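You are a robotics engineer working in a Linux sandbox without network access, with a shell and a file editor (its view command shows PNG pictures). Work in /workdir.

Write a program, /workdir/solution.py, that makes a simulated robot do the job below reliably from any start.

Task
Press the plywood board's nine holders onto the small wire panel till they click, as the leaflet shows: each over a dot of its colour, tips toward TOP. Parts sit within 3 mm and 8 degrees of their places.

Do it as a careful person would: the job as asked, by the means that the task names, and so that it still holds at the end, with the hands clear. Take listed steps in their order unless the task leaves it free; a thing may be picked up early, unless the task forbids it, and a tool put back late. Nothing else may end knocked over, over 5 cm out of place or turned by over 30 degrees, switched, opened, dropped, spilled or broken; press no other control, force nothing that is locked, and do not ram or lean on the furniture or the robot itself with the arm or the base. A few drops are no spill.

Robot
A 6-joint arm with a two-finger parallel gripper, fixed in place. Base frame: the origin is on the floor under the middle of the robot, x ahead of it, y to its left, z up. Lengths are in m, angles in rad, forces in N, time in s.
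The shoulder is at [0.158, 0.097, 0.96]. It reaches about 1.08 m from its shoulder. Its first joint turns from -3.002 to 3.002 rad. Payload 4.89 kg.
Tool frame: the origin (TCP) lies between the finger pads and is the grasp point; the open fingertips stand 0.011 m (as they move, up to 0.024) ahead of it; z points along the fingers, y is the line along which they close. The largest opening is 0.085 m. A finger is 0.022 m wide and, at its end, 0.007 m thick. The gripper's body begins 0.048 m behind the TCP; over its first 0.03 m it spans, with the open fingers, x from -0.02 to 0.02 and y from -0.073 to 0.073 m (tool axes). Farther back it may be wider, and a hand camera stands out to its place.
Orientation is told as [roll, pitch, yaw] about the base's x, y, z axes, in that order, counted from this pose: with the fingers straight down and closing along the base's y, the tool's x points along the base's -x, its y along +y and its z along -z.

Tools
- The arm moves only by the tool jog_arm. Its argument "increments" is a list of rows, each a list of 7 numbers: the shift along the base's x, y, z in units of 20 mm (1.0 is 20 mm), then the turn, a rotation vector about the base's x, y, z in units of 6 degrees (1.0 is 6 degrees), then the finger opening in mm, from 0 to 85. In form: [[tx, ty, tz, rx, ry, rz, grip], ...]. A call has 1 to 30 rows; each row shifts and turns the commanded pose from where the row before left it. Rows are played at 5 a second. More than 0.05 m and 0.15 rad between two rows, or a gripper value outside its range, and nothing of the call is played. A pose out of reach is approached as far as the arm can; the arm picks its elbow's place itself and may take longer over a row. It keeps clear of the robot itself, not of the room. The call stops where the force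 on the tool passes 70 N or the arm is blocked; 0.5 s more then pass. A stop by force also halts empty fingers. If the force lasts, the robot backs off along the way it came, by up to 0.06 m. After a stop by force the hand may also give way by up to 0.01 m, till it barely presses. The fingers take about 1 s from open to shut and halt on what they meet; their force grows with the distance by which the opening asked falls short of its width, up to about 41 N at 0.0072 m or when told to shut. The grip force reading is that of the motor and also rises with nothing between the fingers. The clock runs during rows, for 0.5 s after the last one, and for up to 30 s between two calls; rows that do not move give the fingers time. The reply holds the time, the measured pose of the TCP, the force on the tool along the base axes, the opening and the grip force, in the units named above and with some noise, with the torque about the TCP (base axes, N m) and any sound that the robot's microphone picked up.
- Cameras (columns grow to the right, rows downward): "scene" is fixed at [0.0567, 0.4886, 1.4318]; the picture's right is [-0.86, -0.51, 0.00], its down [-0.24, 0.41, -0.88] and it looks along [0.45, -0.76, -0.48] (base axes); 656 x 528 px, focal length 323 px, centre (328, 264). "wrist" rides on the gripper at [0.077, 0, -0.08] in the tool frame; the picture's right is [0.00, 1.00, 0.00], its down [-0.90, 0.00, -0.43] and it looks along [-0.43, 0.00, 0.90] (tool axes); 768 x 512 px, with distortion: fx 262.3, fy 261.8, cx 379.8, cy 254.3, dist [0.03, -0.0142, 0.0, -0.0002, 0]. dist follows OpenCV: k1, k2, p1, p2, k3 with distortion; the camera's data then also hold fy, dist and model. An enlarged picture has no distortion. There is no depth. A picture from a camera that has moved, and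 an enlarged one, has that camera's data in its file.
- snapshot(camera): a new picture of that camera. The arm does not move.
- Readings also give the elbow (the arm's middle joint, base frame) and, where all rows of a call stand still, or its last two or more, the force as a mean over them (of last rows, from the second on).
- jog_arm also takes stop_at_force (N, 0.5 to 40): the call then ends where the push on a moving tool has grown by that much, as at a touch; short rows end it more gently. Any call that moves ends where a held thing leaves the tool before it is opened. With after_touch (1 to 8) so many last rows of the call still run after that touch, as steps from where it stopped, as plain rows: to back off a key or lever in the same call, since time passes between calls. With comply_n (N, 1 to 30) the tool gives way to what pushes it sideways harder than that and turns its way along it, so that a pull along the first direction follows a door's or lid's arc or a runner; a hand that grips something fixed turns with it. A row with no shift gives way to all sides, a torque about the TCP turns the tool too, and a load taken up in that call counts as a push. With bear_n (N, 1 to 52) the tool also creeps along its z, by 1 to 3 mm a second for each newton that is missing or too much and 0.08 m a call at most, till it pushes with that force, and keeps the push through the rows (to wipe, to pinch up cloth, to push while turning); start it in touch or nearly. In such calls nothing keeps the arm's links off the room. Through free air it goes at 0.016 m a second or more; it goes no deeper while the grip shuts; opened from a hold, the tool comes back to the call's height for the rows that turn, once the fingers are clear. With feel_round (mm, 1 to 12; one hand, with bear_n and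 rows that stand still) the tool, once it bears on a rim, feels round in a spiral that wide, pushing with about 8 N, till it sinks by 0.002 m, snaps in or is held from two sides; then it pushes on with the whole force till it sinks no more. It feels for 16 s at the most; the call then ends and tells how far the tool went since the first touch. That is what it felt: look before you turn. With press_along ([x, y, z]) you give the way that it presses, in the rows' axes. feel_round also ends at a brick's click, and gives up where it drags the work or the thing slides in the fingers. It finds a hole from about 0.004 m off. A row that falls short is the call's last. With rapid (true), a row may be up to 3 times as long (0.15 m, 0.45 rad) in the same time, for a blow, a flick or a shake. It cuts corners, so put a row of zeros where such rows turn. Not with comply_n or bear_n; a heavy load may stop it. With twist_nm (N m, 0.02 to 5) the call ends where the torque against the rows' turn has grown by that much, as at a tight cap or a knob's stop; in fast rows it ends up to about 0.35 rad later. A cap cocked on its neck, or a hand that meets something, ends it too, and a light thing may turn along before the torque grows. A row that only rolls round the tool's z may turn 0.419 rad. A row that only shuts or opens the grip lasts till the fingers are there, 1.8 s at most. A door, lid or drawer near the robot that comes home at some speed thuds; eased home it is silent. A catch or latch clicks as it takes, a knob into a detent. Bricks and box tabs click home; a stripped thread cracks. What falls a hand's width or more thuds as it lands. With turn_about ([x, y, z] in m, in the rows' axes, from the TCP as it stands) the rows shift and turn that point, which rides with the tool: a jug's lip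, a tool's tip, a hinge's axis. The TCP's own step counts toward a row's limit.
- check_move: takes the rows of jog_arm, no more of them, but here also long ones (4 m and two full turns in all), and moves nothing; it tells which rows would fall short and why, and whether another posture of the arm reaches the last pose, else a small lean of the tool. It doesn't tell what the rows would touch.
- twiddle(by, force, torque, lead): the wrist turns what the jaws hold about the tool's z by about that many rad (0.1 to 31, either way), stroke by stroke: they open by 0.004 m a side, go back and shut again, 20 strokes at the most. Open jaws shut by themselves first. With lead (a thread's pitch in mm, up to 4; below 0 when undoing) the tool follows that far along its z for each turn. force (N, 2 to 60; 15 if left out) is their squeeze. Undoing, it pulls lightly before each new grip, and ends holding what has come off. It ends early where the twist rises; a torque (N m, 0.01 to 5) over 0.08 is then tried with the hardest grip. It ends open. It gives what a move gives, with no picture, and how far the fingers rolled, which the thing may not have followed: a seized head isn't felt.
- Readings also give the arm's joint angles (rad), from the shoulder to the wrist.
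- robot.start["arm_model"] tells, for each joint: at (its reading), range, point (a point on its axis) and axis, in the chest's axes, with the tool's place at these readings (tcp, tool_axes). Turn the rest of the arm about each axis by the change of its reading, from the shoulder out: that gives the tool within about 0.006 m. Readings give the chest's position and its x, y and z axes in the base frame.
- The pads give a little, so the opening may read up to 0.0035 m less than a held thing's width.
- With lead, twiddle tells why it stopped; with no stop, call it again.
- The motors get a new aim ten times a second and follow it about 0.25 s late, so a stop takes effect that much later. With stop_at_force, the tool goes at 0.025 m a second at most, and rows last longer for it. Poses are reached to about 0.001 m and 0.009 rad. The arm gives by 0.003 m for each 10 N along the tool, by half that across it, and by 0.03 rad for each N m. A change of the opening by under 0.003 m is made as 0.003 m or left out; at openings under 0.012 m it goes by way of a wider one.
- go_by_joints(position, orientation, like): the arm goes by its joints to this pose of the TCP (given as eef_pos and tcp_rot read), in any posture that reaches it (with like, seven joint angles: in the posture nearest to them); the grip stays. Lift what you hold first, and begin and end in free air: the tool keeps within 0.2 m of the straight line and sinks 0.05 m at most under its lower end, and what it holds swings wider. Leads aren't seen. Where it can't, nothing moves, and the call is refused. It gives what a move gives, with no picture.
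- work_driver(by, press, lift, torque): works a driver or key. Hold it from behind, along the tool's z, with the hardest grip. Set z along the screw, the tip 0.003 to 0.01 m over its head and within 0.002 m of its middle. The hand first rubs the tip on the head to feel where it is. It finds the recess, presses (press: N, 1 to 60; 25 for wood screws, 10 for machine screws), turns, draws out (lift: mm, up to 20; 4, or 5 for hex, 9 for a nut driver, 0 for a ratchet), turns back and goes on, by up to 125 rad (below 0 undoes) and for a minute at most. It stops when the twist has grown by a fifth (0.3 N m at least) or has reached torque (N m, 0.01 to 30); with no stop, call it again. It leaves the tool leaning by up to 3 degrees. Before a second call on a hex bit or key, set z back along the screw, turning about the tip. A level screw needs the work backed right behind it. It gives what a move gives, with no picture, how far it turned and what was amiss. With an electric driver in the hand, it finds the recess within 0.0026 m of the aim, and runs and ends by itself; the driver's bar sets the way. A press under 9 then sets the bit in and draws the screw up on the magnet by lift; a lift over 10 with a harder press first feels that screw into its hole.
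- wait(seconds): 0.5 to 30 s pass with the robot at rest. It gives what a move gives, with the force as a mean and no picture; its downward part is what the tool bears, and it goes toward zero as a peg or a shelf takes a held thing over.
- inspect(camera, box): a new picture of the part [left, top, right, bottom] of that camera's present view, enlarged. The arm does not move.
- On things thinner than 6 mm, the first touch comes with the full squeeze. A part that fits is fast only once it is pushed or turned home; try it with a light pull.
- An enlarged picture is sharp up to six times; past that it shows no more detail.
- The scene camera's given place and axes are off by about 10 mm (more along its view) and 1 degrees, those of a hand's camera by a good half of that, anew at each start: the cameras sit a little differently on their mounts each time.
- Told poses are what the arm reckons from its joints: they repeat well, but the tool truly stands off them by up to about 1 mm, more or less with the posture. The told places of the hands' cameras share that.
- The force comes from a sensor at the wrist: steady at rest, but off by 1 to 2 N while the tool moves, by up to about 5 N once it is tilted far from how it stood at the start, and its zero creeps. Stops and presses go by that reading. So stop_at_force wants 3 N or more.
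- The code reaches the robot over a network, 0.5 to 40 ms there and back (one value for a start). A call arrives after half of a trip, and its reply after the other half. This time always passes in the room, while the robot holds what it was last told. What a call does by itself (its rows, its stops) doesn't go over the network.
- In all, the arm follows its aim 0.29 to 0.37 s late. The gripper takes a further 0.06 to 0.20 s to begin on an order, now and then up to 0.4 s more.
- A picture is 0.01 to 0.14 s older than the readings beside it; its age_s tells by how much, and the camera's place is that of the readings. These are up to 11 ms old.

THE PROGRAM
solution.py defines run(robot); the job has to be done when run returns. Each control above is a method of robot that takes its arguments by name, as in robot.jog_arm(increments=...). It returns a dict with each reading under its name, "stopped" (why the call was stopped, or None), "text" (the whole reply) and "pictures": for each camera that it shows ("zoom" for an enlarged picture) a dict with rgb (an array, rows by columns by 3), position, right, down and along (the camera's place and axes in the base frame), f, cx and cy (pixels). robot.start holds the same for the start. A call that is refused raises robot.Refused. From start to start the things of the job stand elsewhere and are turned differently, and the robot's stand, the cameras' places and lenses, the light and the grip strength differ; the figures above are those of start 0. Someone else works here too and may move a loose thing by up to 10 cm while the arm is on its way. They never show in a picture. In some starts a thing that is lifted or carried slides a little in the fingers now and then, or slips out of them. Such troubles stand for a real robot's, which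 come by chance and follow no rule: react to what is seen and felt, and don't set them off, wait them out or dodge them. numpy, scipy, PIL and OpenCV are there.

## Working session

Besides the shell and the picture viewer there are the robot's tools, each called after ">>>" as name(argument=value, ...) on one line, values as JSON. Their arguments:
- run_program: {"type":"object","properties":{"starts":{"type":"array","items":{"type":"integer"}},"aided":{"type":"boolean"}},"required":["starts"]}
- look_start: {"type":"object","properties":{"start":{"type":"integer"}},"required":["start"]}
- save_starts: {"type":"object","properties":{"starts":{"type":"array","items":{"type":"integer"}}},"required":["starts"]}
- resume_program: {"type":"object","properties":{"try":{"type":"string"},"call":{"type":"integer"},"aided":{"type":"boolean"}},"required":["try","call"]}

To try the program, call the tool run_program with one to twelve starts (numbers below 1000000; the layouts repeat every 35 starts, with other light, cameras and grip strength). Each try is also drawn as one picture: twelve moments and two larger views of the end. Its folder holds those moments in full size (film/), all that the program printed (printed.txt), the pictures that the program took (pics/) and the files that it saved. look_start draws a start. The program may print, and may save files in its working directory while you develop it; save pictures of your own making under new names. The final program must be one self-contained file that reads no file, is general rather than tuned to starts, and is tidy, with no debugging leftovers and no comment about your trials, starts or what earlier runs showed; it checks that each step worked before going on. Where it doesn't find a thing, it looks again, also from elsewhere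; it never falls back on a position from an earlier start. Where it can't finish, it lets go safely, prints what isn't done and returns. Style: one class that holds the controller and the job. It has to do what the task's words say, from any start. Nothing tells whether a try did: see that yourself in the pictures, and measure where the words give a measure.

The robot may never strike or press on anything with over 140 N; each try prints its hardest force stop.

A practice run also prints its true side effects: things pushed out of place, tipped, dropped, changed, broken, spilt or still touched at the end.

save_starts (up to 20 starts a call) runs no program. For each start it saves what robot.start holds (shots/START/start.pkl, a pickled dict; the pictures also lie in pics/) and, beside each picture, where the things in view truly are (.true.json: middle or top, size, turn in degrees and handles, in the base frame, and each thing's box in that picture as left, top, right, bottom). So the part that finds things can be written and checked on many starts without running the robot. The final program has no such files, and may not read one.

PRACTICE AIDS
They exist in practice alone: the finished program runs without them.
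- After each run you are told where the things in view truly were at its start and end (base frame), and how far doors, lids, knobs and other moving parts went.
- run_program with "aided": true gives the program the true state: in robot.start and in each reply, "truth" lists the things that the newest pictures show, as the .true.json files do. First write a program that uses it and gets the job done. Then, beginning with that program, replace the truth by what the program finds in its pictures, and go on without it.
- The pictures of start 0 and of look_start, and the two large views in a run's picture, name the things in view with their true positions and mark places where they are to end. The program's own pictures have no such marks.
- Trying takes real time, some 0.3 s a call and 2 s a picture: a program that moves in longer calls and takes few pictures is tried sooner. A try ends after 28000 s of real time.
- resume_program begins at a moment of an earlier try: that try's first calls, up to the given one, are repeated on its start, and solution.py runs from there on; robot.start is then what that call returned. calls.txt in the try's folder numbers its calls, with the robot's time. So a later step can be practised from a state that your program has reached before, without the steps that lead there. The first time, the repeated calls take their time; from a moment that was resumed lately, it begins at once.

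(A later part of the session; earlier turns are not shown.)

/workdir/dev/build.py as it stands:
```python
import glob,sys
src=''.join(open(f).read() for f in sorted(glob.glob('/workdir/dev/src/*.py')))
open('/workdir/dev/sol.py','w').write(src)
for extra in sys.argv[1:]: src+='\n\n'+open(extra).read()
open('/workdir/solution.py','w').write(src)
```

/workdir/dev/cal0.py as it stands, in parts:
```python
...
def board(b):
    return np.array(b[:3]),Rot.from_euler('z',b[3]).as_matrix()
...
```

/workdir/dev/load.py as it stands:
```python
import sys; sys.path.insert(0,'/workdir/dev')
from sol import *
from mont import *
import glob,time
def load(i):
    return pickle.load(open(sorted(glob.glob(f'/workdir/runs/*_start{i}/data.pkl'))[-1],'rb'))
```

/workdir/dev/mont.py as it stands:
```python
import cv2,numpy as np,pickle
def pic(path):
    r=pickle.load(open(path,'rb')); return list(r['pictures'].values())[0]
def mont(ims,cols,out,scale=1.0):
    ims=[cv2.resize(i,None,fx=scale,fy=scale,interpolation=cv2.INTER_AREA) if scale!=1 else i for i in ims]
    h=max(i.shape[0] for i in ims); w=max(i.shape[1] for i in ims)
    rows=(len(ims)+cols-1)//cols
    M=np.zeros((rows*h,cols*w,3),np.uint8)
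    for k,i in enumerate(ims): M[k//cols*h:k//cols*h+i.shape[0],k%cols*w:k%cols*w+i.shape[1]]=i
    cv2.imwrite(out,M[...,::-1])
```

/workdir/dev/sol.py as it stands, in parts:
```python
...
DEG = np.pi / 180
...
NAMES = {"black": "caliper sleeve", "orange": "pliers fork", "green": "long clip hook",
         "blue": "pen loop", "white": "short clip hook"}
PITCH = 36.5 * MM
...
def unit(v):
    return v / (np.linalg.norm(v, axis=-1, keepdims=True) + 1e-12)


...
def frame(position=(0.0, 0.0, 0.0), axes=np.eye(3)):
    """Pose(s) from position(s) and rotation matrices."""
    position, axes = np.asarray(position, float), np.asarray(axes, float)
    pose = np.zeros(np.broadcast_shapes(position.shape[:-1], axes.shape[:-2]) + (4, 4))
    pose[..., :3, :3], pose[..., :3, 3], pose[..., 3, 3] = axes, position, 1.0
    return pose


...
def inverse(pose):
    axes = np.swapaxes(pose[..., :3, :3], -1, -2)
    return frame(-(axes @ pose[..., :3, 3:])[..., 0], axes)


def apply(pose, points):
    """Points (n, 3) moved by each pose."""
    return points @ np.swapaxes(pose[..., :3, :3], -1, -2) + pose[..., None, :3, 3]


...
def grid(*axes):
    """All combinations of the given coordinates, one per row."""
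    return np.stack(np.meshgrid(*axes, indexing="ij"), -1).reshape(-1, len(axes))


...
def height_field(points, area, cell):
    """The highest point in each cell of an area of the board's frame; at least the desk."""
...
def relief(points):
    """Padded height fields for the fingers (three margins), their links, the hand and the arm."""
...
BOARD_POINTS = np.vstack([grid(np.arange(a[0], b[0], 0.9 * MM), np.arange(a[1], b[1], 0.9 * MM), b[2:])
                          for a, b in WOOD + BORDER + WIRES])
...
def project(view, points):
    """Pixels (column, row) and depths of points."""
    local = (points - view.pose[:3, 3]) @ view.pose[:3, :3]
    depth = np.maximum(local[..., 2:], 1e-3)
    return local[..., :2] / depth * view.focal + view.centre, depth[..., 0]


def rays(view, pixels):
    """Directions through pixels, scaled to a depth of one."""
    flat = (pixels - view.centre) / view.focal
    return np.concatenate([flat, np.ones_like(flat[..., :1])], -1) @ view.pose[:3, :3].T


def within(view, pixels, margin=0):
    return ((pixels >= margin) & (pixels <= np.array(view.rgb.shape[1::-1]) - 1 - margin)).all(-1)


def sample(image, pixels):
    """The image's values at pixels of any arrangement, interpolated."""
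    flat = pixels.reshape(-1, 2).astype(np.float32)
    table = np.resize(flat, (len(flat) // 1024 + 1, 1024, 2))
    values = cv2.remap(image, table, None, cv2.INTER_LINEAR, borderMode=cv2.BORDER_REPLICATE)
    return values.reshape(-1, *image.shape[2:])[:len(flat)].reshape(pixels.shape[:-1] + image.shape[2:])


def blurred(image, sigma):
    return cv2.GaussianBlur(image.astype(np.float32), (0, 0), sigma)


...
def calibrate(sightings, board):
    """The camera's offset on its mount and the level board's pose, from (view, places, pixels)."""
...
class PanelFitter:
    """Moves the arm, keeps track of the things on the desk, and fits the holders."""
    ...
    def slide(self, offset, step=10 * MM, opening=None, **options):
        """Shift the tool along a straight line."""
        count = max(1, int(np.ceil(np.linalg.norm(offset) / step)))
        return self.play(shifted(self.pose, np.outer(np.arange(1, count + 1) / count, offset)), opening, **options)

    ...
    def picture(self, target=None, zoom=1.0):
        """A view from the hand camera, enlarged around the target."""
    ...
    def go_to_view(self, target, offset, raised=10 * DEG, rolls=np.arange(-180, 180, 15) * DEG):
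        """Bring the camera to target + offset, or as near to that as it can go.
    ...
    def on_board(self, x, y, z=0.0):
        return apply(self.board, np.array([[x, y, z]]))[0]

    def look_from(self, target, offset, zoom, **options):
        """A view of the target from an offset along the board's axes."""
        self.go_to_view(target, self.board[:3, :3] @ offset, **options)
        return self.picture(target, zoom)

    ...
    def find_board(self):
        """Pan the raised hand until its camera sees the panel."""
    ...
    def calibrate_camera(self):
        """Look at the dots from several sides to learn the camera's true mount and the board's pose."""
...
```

View /workdir/v/a.png

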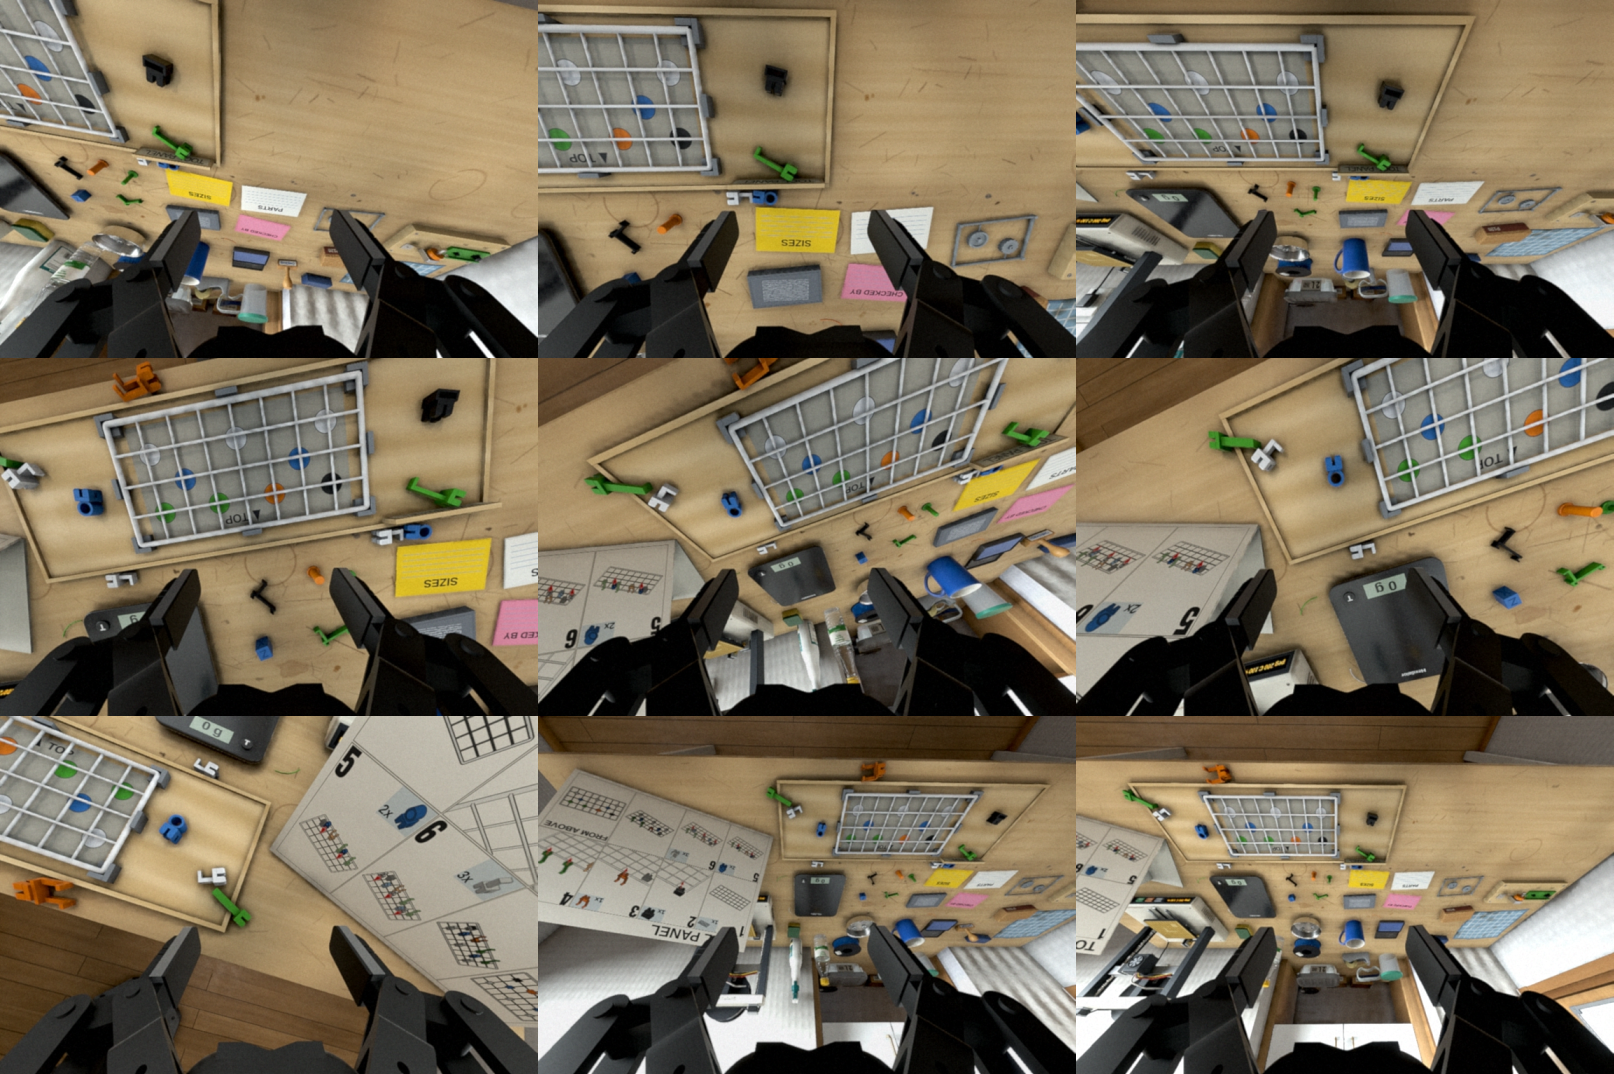

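View /workdir/v/b.png

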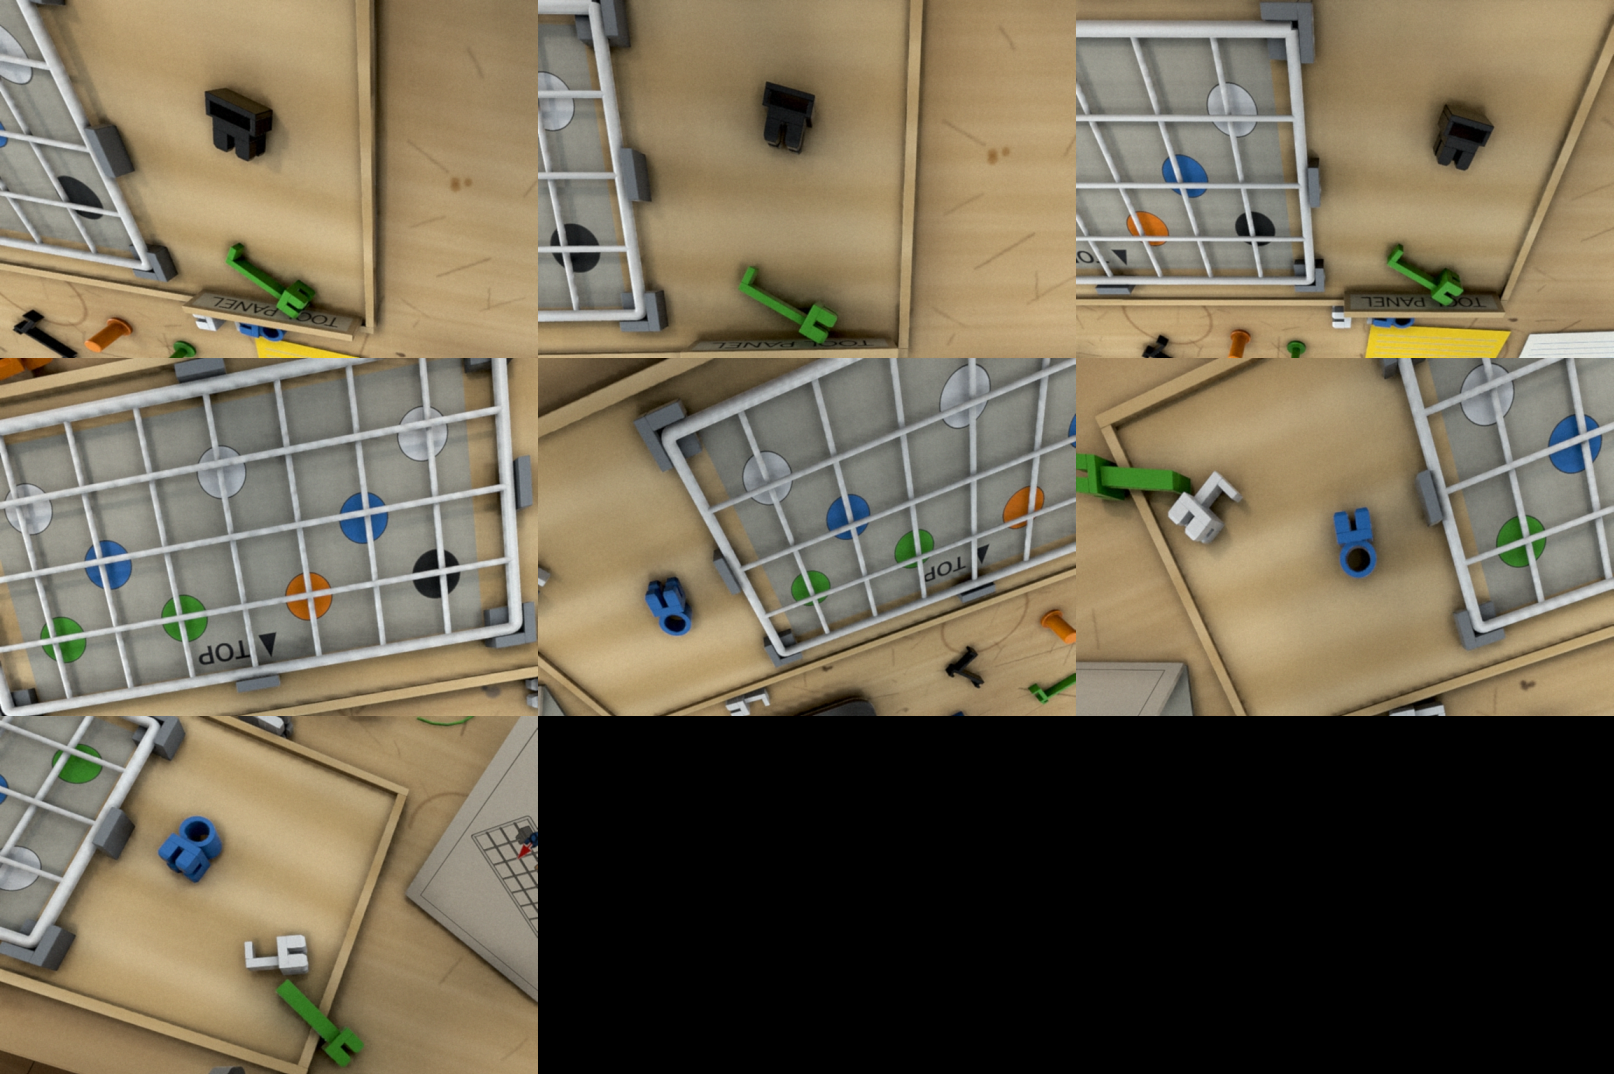

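```bash
cd /workdir && df -h . | tail -1 && cat > dev/t_stereo.py <<'E'
exec(open('/workdir/dev/load.py').read())
def stereo_points(first, second):
    """Points that two views from side by side agree on."""
    way = second.pose[:3, 3] - first.pose[:3, 3]
    right = unit(way)
    down = unit(np.cross(first.pose[:3, 2], right))
    axes = np.stack([right, down, np.cross(right, down)], -1)
    height, width = first.rgb.shape[:2]
    level = Record(pose=frame(first.pose[:3, 3], axes), focal=first.focal, centre=first.centre)
    ways = rays(level, np.stack(np.meshgrid(np.arange(width), np.arange(height)), -1))
    left_image, right_image = (sample(view.rgb, project(view, view.pose[:3, 3] + ways)[0]) for view in (first, second))
    matcher = cv2.StereoSGBM_create(0, 64, 5, P1=600, P2=4800, disp12MaxDiff=1, uniquenessRatio=15,
                                    speckleWindowSize=400, speckleRange=1, mode=cv2.STEREO_SGBM_MODE_HH)
    disparity = matcher.compute(left_image, right_image) / 16
    good = (disparity > 8) & (disparity < 55)
    return disparity, first.pose[:3, 3] + ways[good] * (first.focal * np.linalg.norm(way) / disparity[good, None])
ims=[]
for i in (0,5):
    D=load(i)
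    for a,b in D['stereo']:
        a.pose=a.told@D['err']; b.pose=b.told@D['err']
        t=time.time(); d,P=stereo_points(a,b); print(time.time()-t)
        P=apply(inverse(D['board']),P)
        F=height_field(P,np.array([[-0.7,-0.4],[0.836,0.624]]),0.004).heights
        ims+=[cv2.applyColorMap(np.uint8(np.clip(d*4,0,255)),cv2.COLORMAP_TURBO)[...,::-1],cv2.resize(cv2.applyColorMap(np.uint8(np.clip((F.T[::-1]+.009)/.3,0,1)**.6*255),cv2.COLORMAP_TURBO)[...,::-1],None,fx=2,fy=2,interpolation=cv2.INTER_NEAREST)]
mont(ims,4,'v/a.png',0.6)
E
python3 dev/t_stereo.py
```

```text
/dev/vda        252G  2.0G   80G   3% /
0.2598392963409424
0.19491124153137207
0.1886463165283203
0.16784191131591797
```

View /workdir/v/a.png

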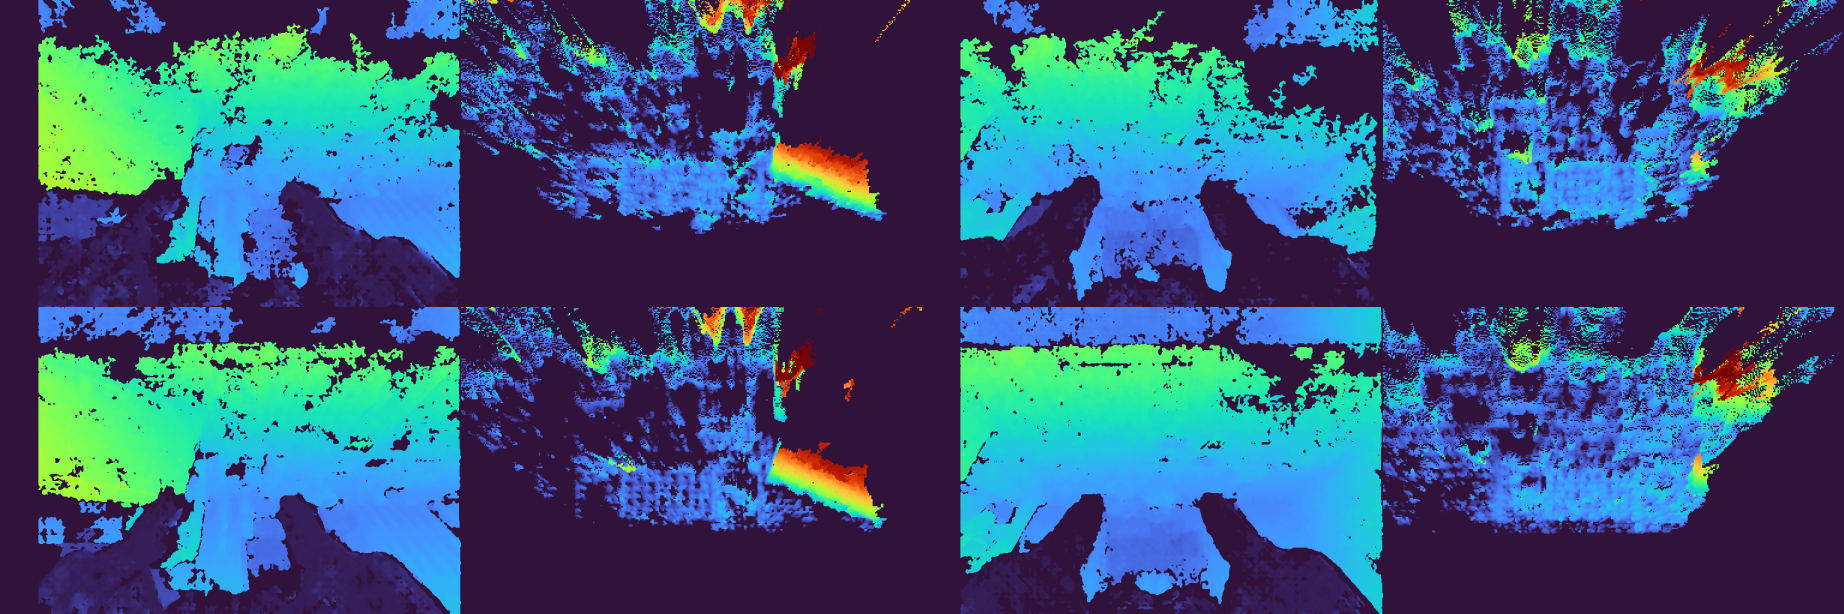

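```bash
cd /workdir && cat > dev/x_collect.py <<'E'
import pickle,time
def run(robot):
    f=PanelFitter(robot); D={}
    f.find_board()
    D['stereo']=[]
    for x in (0.28,-0.2):
        f.go_to_view(f.on_board(x,0.12), f.board[:3,:3]@[0,-0.3,0.42],rolls=np.zeros(1))
        v=[f.picture()]
        for k in range(2):
            f.slide(f.pose[:3,1]*0.035,0.04); v.append(f.picture())
        D['stereo'].append(v)
    g=grid(np.arange(0.33,0.8,0.004),np.arange(-0.2,0.3,0.004)); d=(g-[0.325,0.035])@[0.342,0.94]
    f.relief=relief(np.vstack([BOARD_POINTS,np.c_[g,np.clip(d*2.5,0,0.26)][d>0]]))
    S=f.calibrate_camera(); D['cal']=S
    print([len(s[1]) for s in S],f.board[:3,3].round(4),round(calibrate(S,f.board)[2],2))
    D['survey']=[]
    st=[(x,0.09) for x in (-0.3,-0.1,0.1,0.28)]+[(x,-0.13) for x in (0.33,0.1,-0.1,-0.33)]
    for x,y in st:
        t=f.on_board(x*0.85,0.02)
        try:
            f.go_to_view(t,f.on_board(x,y,0.25)-t,raised=20*DEG,rolls=np.r_[-10:11:10,170:191:10]*DEG)
        except Setback as e:
            print(x,y,e); continue
        D['survey'].append(f.picture(t,1.6))
    T=[t for t in robot.start['truth'] if t['name'] in NAMES.values()]
    D['close']=[]
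    for t in sorted(T,key=lambda t:t['centre'][1]):
        V=[]
        for off in ((0,0.02,0.19),(-0.11,-0.04,0.15),(0.1,-0.07,0.15)):
            try: V.append(f.look_from(np.array(t['centre']),off,3,raised=14*DEG))
            except Setback as e: print(t['name'],off,e)
        D['close'].append((t,V))
    D['board']=f.board; D['err']=f.mount_error; D['truth']=robot.start.get('truth'); D['arm']=f.arm; D['mount']=f.mount
    pickle.dump(D,open('data.pkl','wb'))
E
python3 dev/build.py dev/x_collect.py
```

```text
(no output)
```

>>> run_program(starts=[0,1,2,3,6,7,8,9], aided=true)

```text
start 0: the program ran to its end; ended at 136 s after 98 calls; force stops 0; side effects: none; picture: runs/008_start0/film.png
truly, at the start (base frame, m): caliper sleeve middle [0.725, 0.212, 0.878], turned -104.0 degrees; pliers fork middle [0.638, -0.12, 0.872], turned 10.0 degrees; long clip hook middle [0.82, 0.208, 0.877], turned -120.0 degrees; long clip hook middle [0.688, -0.316, 0.873], turned -25.0 degrees; pen loop middle [0.76, -0.215, 0.878], turned 79.0 degrees; pen loop middle [0.867, 0.192, 0.869], turned 169.0 degrees; short clip hook middle [0.867, 0.157, 0.869], turned 91.0 degrees; short clip hook middle [0.867, -0.214, 0.869], turned 85.0 degrees; short clip hook middle [0.715, -0.282, 0.878], turned 116.0 degrees; small wire panel middle [0.751, -0.02, 0.879], turned -90.0 degrees
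truly, at the end (base frame, m): caliper sleeve middle [0.725, 0.212, 0.878], turned -104.0 degrees; pliers fork middle [0.638, -0.12, 0.872], turned 10.0 degrees; long clip hook middle [0.82, 0.208, 0.877], turned -120.0 degrees; pen loop middle [0.867, 0.192, 0.869], turned 169.0 degrees; short clip hook middle [0.867, 0.157, 0.869], turned 91.0 degrees; small wire panel middle [0.751, -0.02, 0.879], turned -90.0 degrees; tool panel project board middle [0.755, -0.02, 0.876], turned -90.0 degrees; thick printed peg middle [0.905, 0.055, 0.875], turned -90.0 degrees; printed peg middle [0.92, 0.105, 0.875], turned -90.0 degrees; index card middle [0.93, 0.235, 0.861], turned -94.0 degrees; printed hook middle [0.931, -0.016, 0.864], turned -140.0 degrees; printed hook middle [1.001, 0.071, 0.864], turned -65.0 degrees; printed test cube middle [1.01, -0.035, 0.87], turned -75.0 degrees; printed base plate middle [1.035, 0.215, 0.866], turned -86.0 degrees; index card middle [0.935, 0.385, 0.861], turned -87.0 degrees
truly, parts that move: bench scale tare button slides from 0 (shut) to 2 (open) mm: -0 at the start, -0 to -0 on the way, -0 at the end; print bed slides from -32 (shut) to 32 (open) mm: -0 at the start, -0 to -0 on the way, -0 at the end
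[9, 9, 9, 9, 9, 9] [ 0.7507 -0.0198  0.8693] 0.14

start 1: the program ran to its end; ended at 131 s after 98 calls; force stops 0; side effects: none; picture: runs/008_start1/film.png
truly, at the start (base frame, m): caliper sleeve middle [0.859, 0.224, 0.878], turned 127.0 degrees; pliers fork middle [0.878, -0.2, 0.877], turned -22.0 degrees; long clip hook middle [0.85, 0.165, 0.877], turned -170.0 degrees; long clip hook middle [0.686, -0.294, 0.868], turned -72.0 degrees; pen loop middle [0.686, -0.214, 0.869], turned 165.0 degrees; pen loop middle [0.821, 0.292, 0.869], turned -100.0 degrees; short clip hook middle [0.914, 0.283, 0.873], turned 51.0 degrees; short clip hook middle [0.786, -0.199, 0.878], turned 85.0 degrees; short clip hook middle [0.787, -0.295, 0.878], turned 116.0 degrees
truly, at the end (base frame, m): caliper sleeve middle [0.859, 0.224, 0.878], turned 127.0 degrees; long clip hook middle [0.85, 0.165, 0.877], turned -170.0 degrees; pen loop middle [0.821, 0.292, 0.869], turned -100.0 degrees; short clip hook middle [0.914, 0.283, 0.873], turned 51.0 degrees; short clip hook middle [0.787, -0.295, 0.878], turned 116.0 degrees; small wire panel middle [0.801, -0.02, 0.879], turned -90.0 degrees; tool panel project board middle [0.805, -0.02, 0.876], turned -90.0 degrees; index card middle [0.98, 0.235, 0.861], turned -94.0 degrees; printed peg middle [0.97, 0.105, 0.875], turned -90.0 degrees; thick printed peg middle [0.955, 0.055, 0.875], turned -90.0 degrees; index card middle [0.985, 0.385, 0.861], turned -87.0 degrees; printed hook middle [1.051, 0.071, 0.864], turned -65.0 degrees; printed base plate middle [1.085, 0.215, 0.866], turned -86.0 degrees; index card middle [1.09, 0.38, 0.861], turned -97.0 degrees; model wheel middle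 [0.998, 0.532, 0.863], turned -84.0 degrees; filament scrap middle [1.178, 0.299, 0.861], turned -110.0 degrees
truly, parts that move: bench scale tare button slides from 0 (shut) to 2 (open) mm: -0 at the start, -0 to -0 on the way, -0 at the end; print bed slides from -32 (shut) to 32 (open) mm: -0 at the start, -0 to -0 on the way, -0 at the end
[9, 9, 9, 9, 8, 9] [ 0.8013 -0.0202  0.8693] 0.12

start 2: the program ran to its end; ended at 126 s after 97 calls; force stops 0; side effects: none; picture: runs/008_start2/film.png
truly, at the start (base frame, m): caliper sleeve middle [0.653, 0.248, 0.878], turned 145.0 degrees; pliers fork middle [0.592, -0.062, 0.873], turned 35.0 degrees; long clip hook middle [0.773, 0.184, 0.877], turned 78.0 degrees; long clip hook middle [0.677, -0.272, 0.877], turned 56.0 degrees; pen loop middle [0.696, -0.203, 0.878], turned 136.0 degrees; pen loop middle [0.594, 0.252, 0.869], turned 177.0 degrees; short clip hook middle [0.711, 0.177, 0.878], turned 136.0 degrees; short clip hook middle [0.593, -0.211, 0.869], turned -86.0 degrees; short clip hook middle [0.816, -0.293, 0.869], turned 96.0 degrees
truly, at the end (base frame, m): caliper sleeve middle [0.653, 0.248, 0.878], turned 145.0 degrees; pliers fork middle [0.592, -0.062, 0.873], turned 35.0 degrees; long clip hook middle [0.773, 0.184, 0.877], turned 78.0 degrees; long clip hook middle [0.677, -0.272, 0.877], turned 56.0 degrees; pen loop middle [0.696, -0.203, 0.878], turned 136.0 degrees; pen loop middle [0.594, 0.252, 0.869], turned 177.0 degrees; short clip hook middle [0.711, 0.177, 0.878], turned 136.0 degrees; short clip hook middle [0.593, -0.211, 0.869], turned -86.0 degrees; short clip hook middle [0.816, -0.293, 0.869], turned 96.0 degrees; small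 wire panel middle [0.701, -0.02, 0.879], turned -90.0 degrees; tool panel project board middle [0.705, -0.02, 0.876], turned -90.0 degrees; index card middle [0.88, 0.235, 0.861], turned -94.0 degrees; thick printed peg middle [0.855, 0.055, 0.875], turned -90.0 degrees; index card middle [0.885, 0.385, 0.861], turned -87.0 degrees; printed hook middle [0.881, -0.016, 0.864], turned -140.0 degrees; printed base plate middle [0.985, 0.215, 0.866], turned -86.0 degrees
truly, parts that move: bench scale tare button slides from 0 (shut) to 2 (open) mm: -0 at the start, -0 to -0 on the way, -0 at the end
[9, 9, 9, 9, 9, 9] [ 0.6999 -0.0205  0.869 ] 0.32

start 3: the program ran to its end; ended at 127 s after 98 calls; force stops 0; side effects: none; picture: runs/008_start3/film.png
truly, at the start (base frame, m): caliper sleeve middle [0.794, 0.278, 0.878], turned 114.0 degrees; pliers fork middle [0.857, -0.17, 0.891], turned -90.0 degrees; long clip hook middle [0.871, 0.215, 0.877], turned -103.0 degrees; long clip hook middle [0.782, -0.17, 0.877], turned 174.0 degrees; pen loop middle [0.801, -0.248, 0.878], turned -101.0 degrees; pen loop middle [0.689, 0.219, 0.874], turned 57.0 degrees; short clip hook middle [0.837, 0.3, 0.878], turned 85.0 degrees; short clip hook middle [0.695, 0.14, 0.869], turned -81.0 degrees; short clip hook middle [0.854, -0.251, 0.878], turned -30.0 degrees
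truly, at the end (base frame, m): caliper sleeve middle [0.794, 0.278, 0.878], turned 114.0 degrees; pliers fork middle [0.857, -0.17, 0.891], turned -90.0 degrees; long clip hook middle [0.871, 0.215, 0.877], turned -103.0 degrees; long clip hook middle [0.782, -0.17, 0.877], turned 174.0 degrees; pen loop middle [0.801, -0.248, 0.878], turned -101.0 degrees; pen loop middle [0.689, 0.219, 0.874], turned 57.0 degrees; short clip hook middle [0.837, 0.3, 0.878], turned 85.0 degrees; short clip hook middle [0.695, 0.14, 0.869], turned -81.0 degrees; short clip hook middle [0.854, -0.251, 0.878], turned -30.0 degrees; small wire panel middle [0.801, 0.03, 0.879], turned -90.0 degrees; tool panel project board middle [0.805, 0.03, 0.876], turned -90.0 degrees; thick printed peg middle [0.955, 0.105, 0.875], turned -90.0 degrees; index card middle [0.98, 0.285, 0.861], turned -94.0 degrees; printed hook middle [0.981, 0.034, 0.864], turned -140.0 degrees; printed hook middle [1.051, 0.121, 0.864], turned -65.0 degrees; printed base plate middle [1.085, 0.265, 0.866], turned -86.0 degrees
truly, parts that move: bench scale tare button slides from 0 (shut) to 2 (open) mm: -0 at the start, -0 to -0 on the way, -0 at the end; print bed slides from -32 (shut) to 32 (open) mm: -0 at the start, -0 to -0 on the way, -0 at the end
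[9, 9, 9, 9, 9, 9] [0.8007 0.0299 0.8692] 0.3

start 6: the program ran to its end; ended at 128 s after 92 calls; force stops 0; side effects: none; picture: runs/008_start6/film.png
truly, at the start (base frame, m): caliper sleeve middle [0.792, 0.22, 0.878], turned 160.0 degrees; pliers fork middle [0.829, -0.29, 0.877], turned 98.0 degrees; long clip hook middle [0.786, 0.292, 0.875], turned 81.0 degrees; long clip hook middle [0.92, -0.124, 0.868], turned 82.0 degrees; pen loop middle [0.741, -0.234, 0.878], turned -49.0 degrees; pen loop middle [0.875, 0.208, 0.878], turned -12.0 degrees; short clip hook middle [0.8, 0.26, 0.878], turned 50.0 degrees; short clip hook middle [0.787, -0.282, 0.878], turned 164.0 degrees; small wire panel middle [0.801, -0.02, 0.879], turned -90.0 degrees; tool panel project board middle [0.805, -0.02, 0.876], turned -90.0 degrees
truly, at the end (base frame, m): caliper sleeve middle [0.792, 0.22, 0.878], turned 160.0 degrees; long clip hook middle [0.786, 0.292, 0.875], turned 81.0 degrees; pen loop middle [0.741, -0.234, 0.878], turned -49.0 degrees; pen loop middle [0.875, 0.208, 0.878], turned -12.0 degrees; short clip hook middle [0.8, 0.26, 0.878], turned 50.0 degrees; index card middle [0.98, 0.235, 0.861], turned -94.0 degrees; index card middle [0.985, 0.385, 0.861], turned -87.0 degrees; small wire panel middle [0.801, -0.02, 0.879], turned -90.0 degrees; tool panel project board middle [0.805, -0.02, 0.876], turned -90.0 degrees; printed base plate middle [1.085, 0.215, 0.866], turned -86.0 degrees; model wheel middle [0.998, 0.532, 0.863], turned -84.0 degrees; index card middle [1.09, 0.38, 0.861], turned -97.0 degrees; model kit runner middle [1.01, 0.56, 0.863], turned -84.0 degrees; model gear middle [1.025, 0.591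, 0.863], turned -84.0 degrees; filament scrap middle [1.178, 0.299, 0.861], turned -110.0 degrees
truly, parts that move: bench scale tare button slides from 0 (shut) to 2 (open) mm: -0 at the start, -0 to -0 on the way, -0 at the end; print bed slides from -32 (shut) to 32 (open) mm: -0 at the start, -0 to -0 on the way, -0 at the end
[9, 9, 9, 9, 9, 8] [ 0.8005 -0.02    0.8692] 0.12

start 7: the program ran to its end; ended at 137 s after 98 calls; force stops 0; side effects: none; picture: runs/008_start7/film.png
truly, at the start (base frame, m): caliper sleeve middle [0.854, 0.319, 0.878], turned 173.0 degrees; pliers fork middle [0.913, -0.167, 0.876], turned -91.0 degrees; long clip hook middle [0.699, 0.39, 0.868], turned 78.0 degrees; long clip hook middle [0.721, -0.199, 0.878], turned 170.0 degrees; pen loop middle [0.693, -0.149, 0.875], turned 79.0 degrees; pen loop middle [0.734, 0.294, 0.878], turned -99.0 degrees; short clip hook middle [0.781, 0.309, 0.878], turned 0.0 degrees; short clip hook middle [0.92, -0.011, 0.874], turned -119.0 degrees; short clip hook middle [0.806, -0.103, 0.878], turned -162.0 degrees; small wire panel middle [0.801, 0.08, 0.879], turned -90.0 degrees; tool panel project board middle [0.805, 0.08, 0.876], turned -90.0 degrees
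truly, at the end (base frame, m): caliper sleeve middle [0.854, 0.319, 0.878], turned 173.0 degrees; pliers fork middle [0.913, -0.167, 0.876], turned -91.0 degrees; long clip hook middle [0.699, 0.39, 0.868], turned 78.0 degrees; long clip hook middle [0.721, -0.199, 0.878], turned 170.0 degrees; pen loop middle [0.693, -0.149, 0.875], turned 79.0 degrees; pen loop middle [0.734, 0.294, 0.878], turned -99.0 degrees; short clip hook middle [0.781, 0.309, 0.878], turned 0.0 degrees; short clip hook middle [0.92, -0.011, 0.874], turned -119.0 degrees; short clip hook middle [0.806, -0.103, 0.878], turned -162.0 degrees; small wire panel middle [0.801, 0.08, 0.879], turned -90.0 degrees; tool panel project board middle [0.805, 0.08, 0.876], turned -90.0 degrees; index card middle [0.98, 0.335, 0.861], turned -94.0 degrees; index card middle [0.985, 0.485, 0.861], turned -87.0 degrees
truly, parts that move: bench scale tare button slides from 0 (shut) to 2 (open) mm: -0 at the start, -0 to -0 on the way, -0 at the end
[9, 8, 9, 9, 9, 9] [0.8003 0.08   0.8693] 0.16

start 8: the program ran to its end; ended at 137 s after 98 calls; force stops 0; side effects: none; picture: runs/008_start8/film.png
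truly, at the start (base frame, m): caliper sleeve middle [0.809, 0.4, 0.869], turned -174.0 degrees; pliers fork middle [0.727, -0.102, 0.877], turned -178.0 degrees; long clip hook middle [0.794, 0.271, 0.877], turned 162.0 degrees; long clip hook middle [0.761, -0.199, 0.878], turned -76.0 degrees; pen loop middle [0.847, -0.119, 0.878], turned 171.0 degrees; pen loop middle [0.843, 0.296, 0.878], turned 71.0 degrees; short clip hook middle [0.692, 0.042, 0.869], turned -90.0 degrees; short clip hook middle [0.81, -0.104, 0.878], turned 32.0 degrees; short clip hook middle [0.694, 0.001, 0.869], turned -93.0 degrees; small wire panel middle [0.801, 0.08, 0.879], turned -90.0 degrees; tool panel project board middle [0.805, 0.08, 0.876], turned -90.0 degrees
truly, at the end (base frame, m): caliper sleeve middle [0.809, 0.4, 0.869], turned -174.0 degrees; pliers fork middle [0.727, -0.102, 0.877], turned -178.0 degrees; long clip hook middle [0.794, 0.271, 0.877], turned 162.0 degrees; long clip hook middle [0.761, -0.199, 0.878], turned -76.0 degrees; pen loop middle [0.843, 0.296, 0.878], turned 71.0 degrees; short clip hook middle [0.692, 0.042, 0.869], turned -90.0 degrees; short clip hook middle [0.694, 0.001, 0.869], turned -93.0 degrees; index card middle [0.98, 0.335, 0.861], turned -94.0 degrees; index card middle [0.985, 0.485, 0.861], turned -87.0 degrees; small wire panel middle [0.801, 0.08, 0.879], turned -90.0 degrees; tool panel project board middle [0.805, 0.08, 0.876], turned -90.0 degrees; printed base plate middle [1.085, 0.315, 0.866], turned -86.0 degrees; model wheel middle [0.997, 0.633, 0.863], turned -84.0 degrees; index card middle [1.09, 0.48, 0.861], turned -97.0 degrees; model kit runner middle [1.01, 0.66, 0.863], turned -84.0 degrees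; model gear middle [1.025, 0.692, 0.863], turned -84.0 degrees
truly, parts that move: bench scale tare button slides from 0 (shut) to 2 (open) mm: -0 at the start, -0 to -0 on the way, -0 at the end
[9, 9, 9, 9, 9, 8] [0.8014 0.0802 0.8692] 0.17

start 9: the program ran to its end; ended at 132 s after 98 calls; force stops 0; side effects: none; picture: runs/008_start9/film.png
truly, at the start (base frame, m): caliper sleeve middle [0.9, 0.253, 0.878], turned 9.0 degrees; pliers fork middle [0.931, -0.155, 0.879], turned 41.0 degrees; long clip hook middle [0.806, 0.231, 0.877], turned -64.0 degrees; long clip hook middle [0.847, -0.246, 0.878], turned -54.0 degrees; pen loop middle [0.743, -0.177, 0.869], turned 9.0 degrees; pen loop middle [0.854, 0.358, 0.87], turned 8.0 degrees; short clip hook middle [0.853, 0.209, 0.878], turned 60.0 degrees; short clip hook middle [0.775, -0.23, 0.878], turned 83.0 degrees; short clip hook middle [0.836, -0.199, 0.878], turned -179.0 degrees
truly, at the end (base frame, m): caliper sleeve middle [0.9, 0.253, 0.878], turned 9.0 degrees; pliers fork middle [0.931, -0.155, 0.879], turned 41.0 degrees; long clip hook middle [0.806, 0.231, 0.877], turned -64.0 degrees; long clip hook middle [0.847, -0.246, 0.878], turned -54.0 degrees; pen loop middle [0.743, -0.177, 0.869], turned 9.0 degrees; pen loop middle [0.854, 0.358, 0.87], turned 8.0 degrees; short clip hook middle [0.853, 0.209, 0.878], turned 60.0 degrees; short clip hook middle [0.795, -0.149, 0.878], turned 83.0 degrees; short clip hook middle [0.836, -0.199, 0.878], turned -179.0 degrees; index card middle [1.03, 0.285, 0.861], turned -94.0 degrees; small wire panel middle [0.851, 0.03, 0.879], turned -90.0 degrees; tool panel project board middle [0.855, 0.03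, 0.876], turned -90.0 degrees; printed peg middle [1.02, 0.155, 0.875], turned -90.0 degrees; index card middle [1.035, 0.435, 0.861], turned -87.0 degrees; printed base plate middle [1.135, 0.265, 0.866], turned -86.0 degrees; index card middle [1.14, 0.43, 0.861], turned -97.0 degrees
truly, parts that move: bench scale tare button slides from 0 (shut) to 2 (open) mm: -0 at the start, -0 to -0 on the way, -0 at the end
[9, 9, 9, 9, 9, 9] [0.851  0.0297 0.8688] 0.18
```

```bash
cd /workdir
python3 - <<'E'
exec(open('/workdir/dev/load.py').read())
ims=[]
for i in (0,1,2,3,6,7,8,9):
    D=load(i)
    for t,V in D['close']:
        if 'short' in t['name'] or 'sleeve' in t['name']:
            v=V[(len(ims))%3]
            c=project(v,np.array(t['centre']))[0]
            ims.append(cv2.getRectSubPix(v.rgb,(240,240),tuple(map(float,c))))
mont(ims,8,'v/a.png',0.9)
D=load(1); mont([v.rgb for v in D['survey']],4,'v/b.png',0.6)
E
```

```text
(no output)
```

View /workdir/v/a.png

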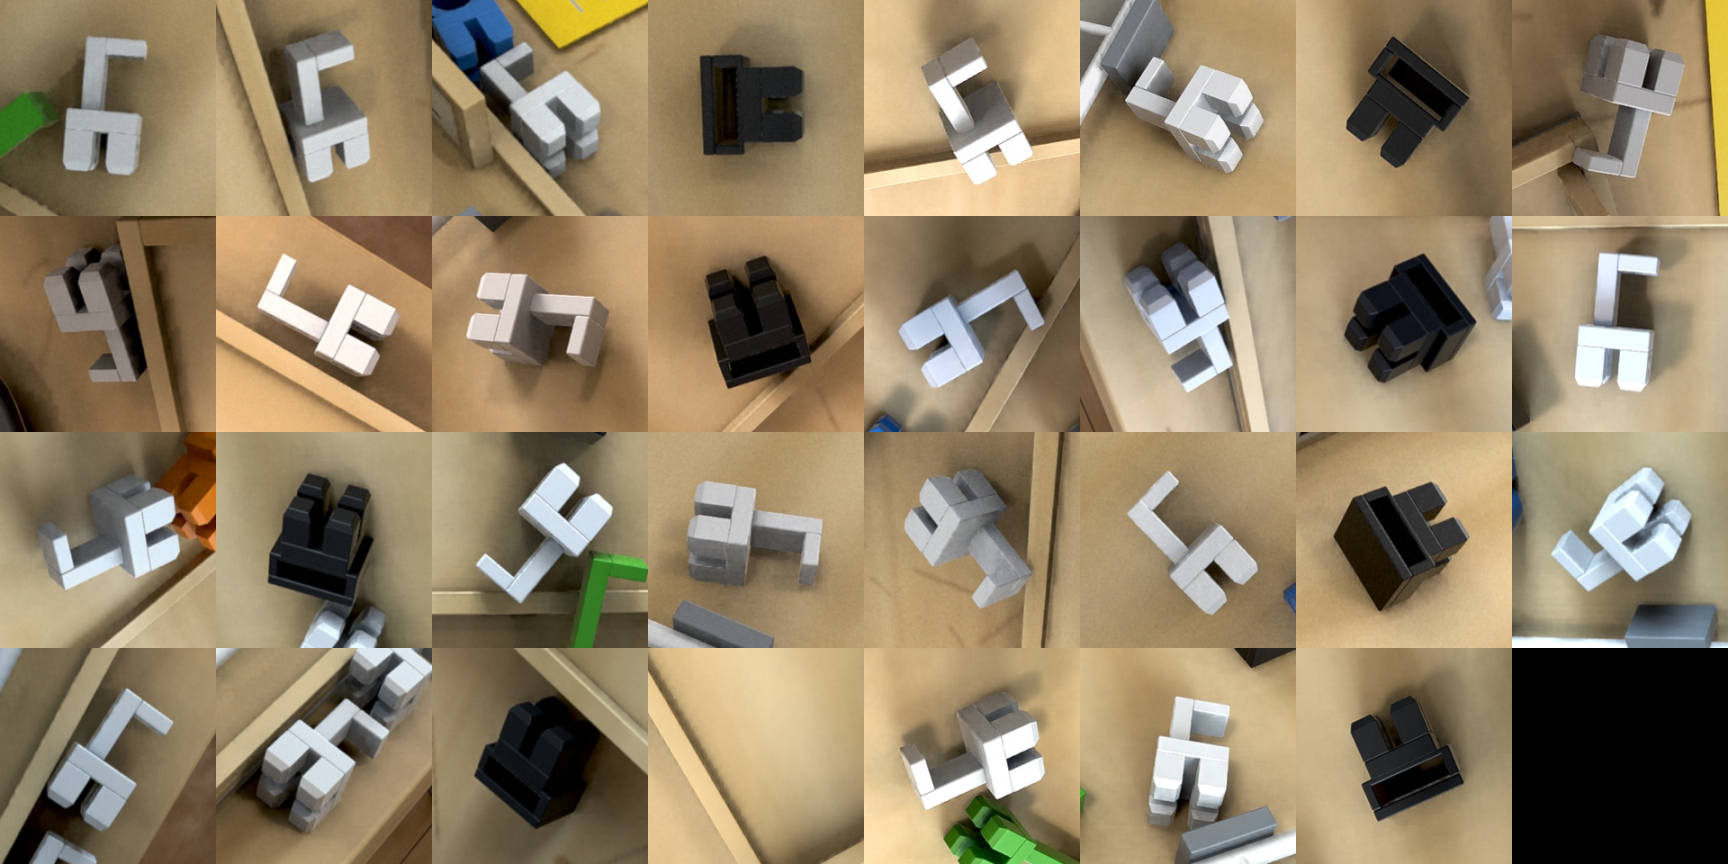

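View /workdir/v/b.png

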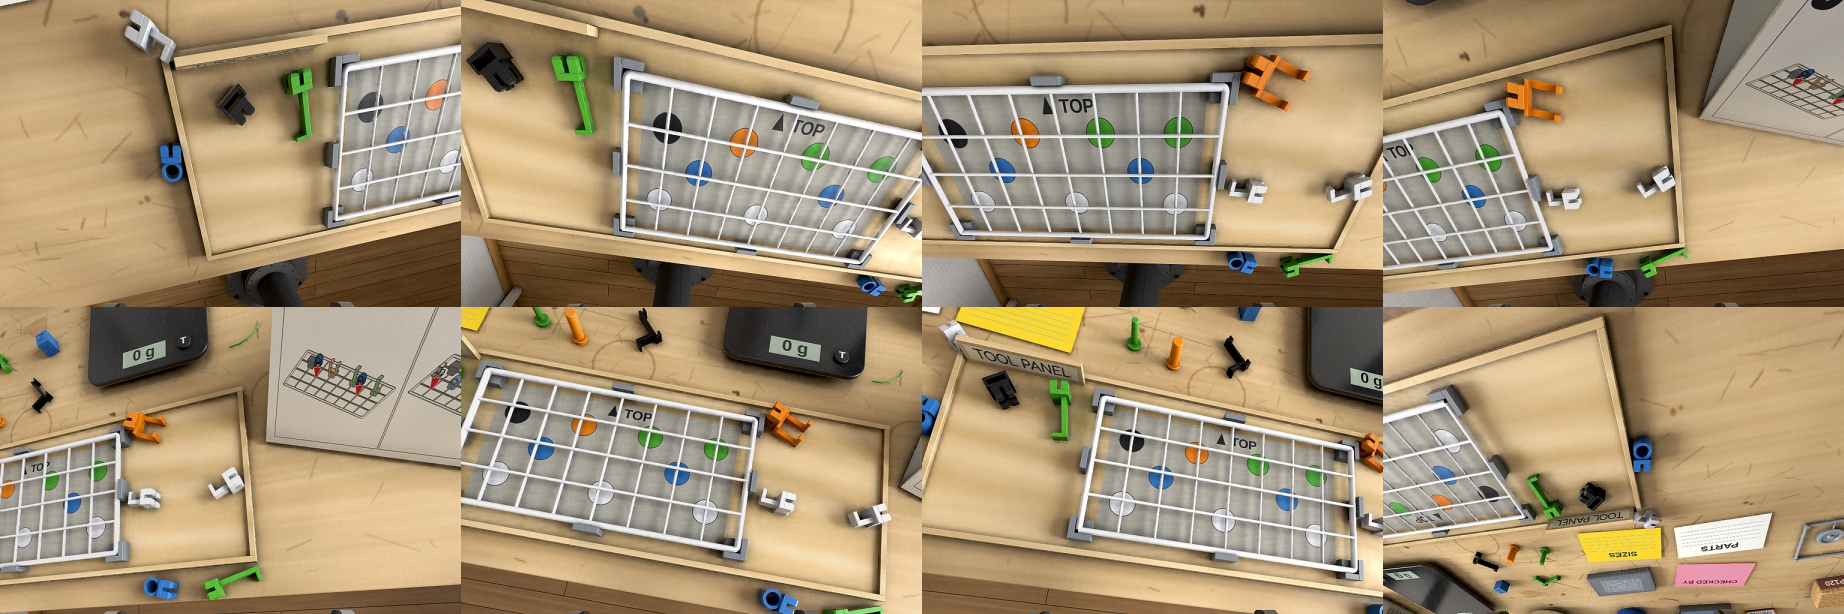

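```bash
cd /workdir && python3 - <<'E'
exec(open('/workdir/dev/load.py').read())
W=np.vstack([grid(np.arange(0.165,0.29,0.008)*s,np.arange(-0.085,0.09,0.008),[0.]) for s in (-1,1)]+[grid(np.arange(-0.3,0.3,0.008),[-0.115,-0.086,0.09,0.115],[-0.004])])
SH=grid((np.arange(-3,3)+.5)*PITCH,(np.arange(-2,1)+.5)*PITCH,[0.])
np.set_printoptions(precision=2,suppress=True,linewidth=200)
for i in (0,1,2,3,6,7,8,9):
    D=load(i); out=[];sh=[]
    for v in D['survey']+[V[0] for t,V in D['close']]:
        L=np.log(blurred(v.rgb,1)+12)
        for P,o in ((W,out),(SH,sh)):
            px=project(v,apply(D['board'],P))[0]; px=px[within(v,px)]
            if len(px)>8:
                m=np.median(sample(L,px),0); o.append([m.mean(),m[0]-m[2],m[1]-(m[0]+m[2])/2])
    out=np.array(out); sh=np.array(sh); print(i,'wood',out.mean(0),out.std(0),'sheet',sh.mean(0),sh.std(0))
print(D['truth'][0])
E
```

```text
0 wood [4.98 0.42 0.08] [0.07 0.02 0.01] sheet [5.01 0.07 0.03] [0.03 0.01 0.  ]
1 wood [5.16 0.43 0.07] [0.07 0.02 0.01] sheet [5.16 0.09 0.02] [0.05 0.01 0.  ]
2 wood [5.1  0.54 0.06] [0.11 0.02 0.  ] sheet [5.12 0.19 0.01] [0.05 0.01 0.  ]
3 wood [5.15 0.27 0.05] [0.09 0.05 0.01] sheet [ 5.25 -0.03  0.01] [0.06 0.01 0.  ]
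6 wood [5.08 0.33 0.07] [0.05 0.01 0.01] sheet [ 5.09 -0.01  0.03] [0.03 0.01 0.  ]
7 wood [5.08 0.44 0.07] [0.07 0.02 0.01] sheet [5.15 0.09 0.03] [0.03 0.01 0.  ]
8 wood [4.95 0.34 0.08] [0.14 0.02 0.01] sheet [5.   0.01 0.03] [0.05 0.01 0.  ]
9 wood [5.12 0.41 0.08] [0.06 0.02 0.01] sheet [5.17 0.07 0.03] [0.05 0.01 0.  ]
{'name': 'caliper sleeve', 'centre': [0.9, 0.253, 0.878], 'size': [0.024, 0.018, 0.025], 'yaw': 9.0, 'tilt': 90, 'foot_top_z': [0.869, 0.887]}
```

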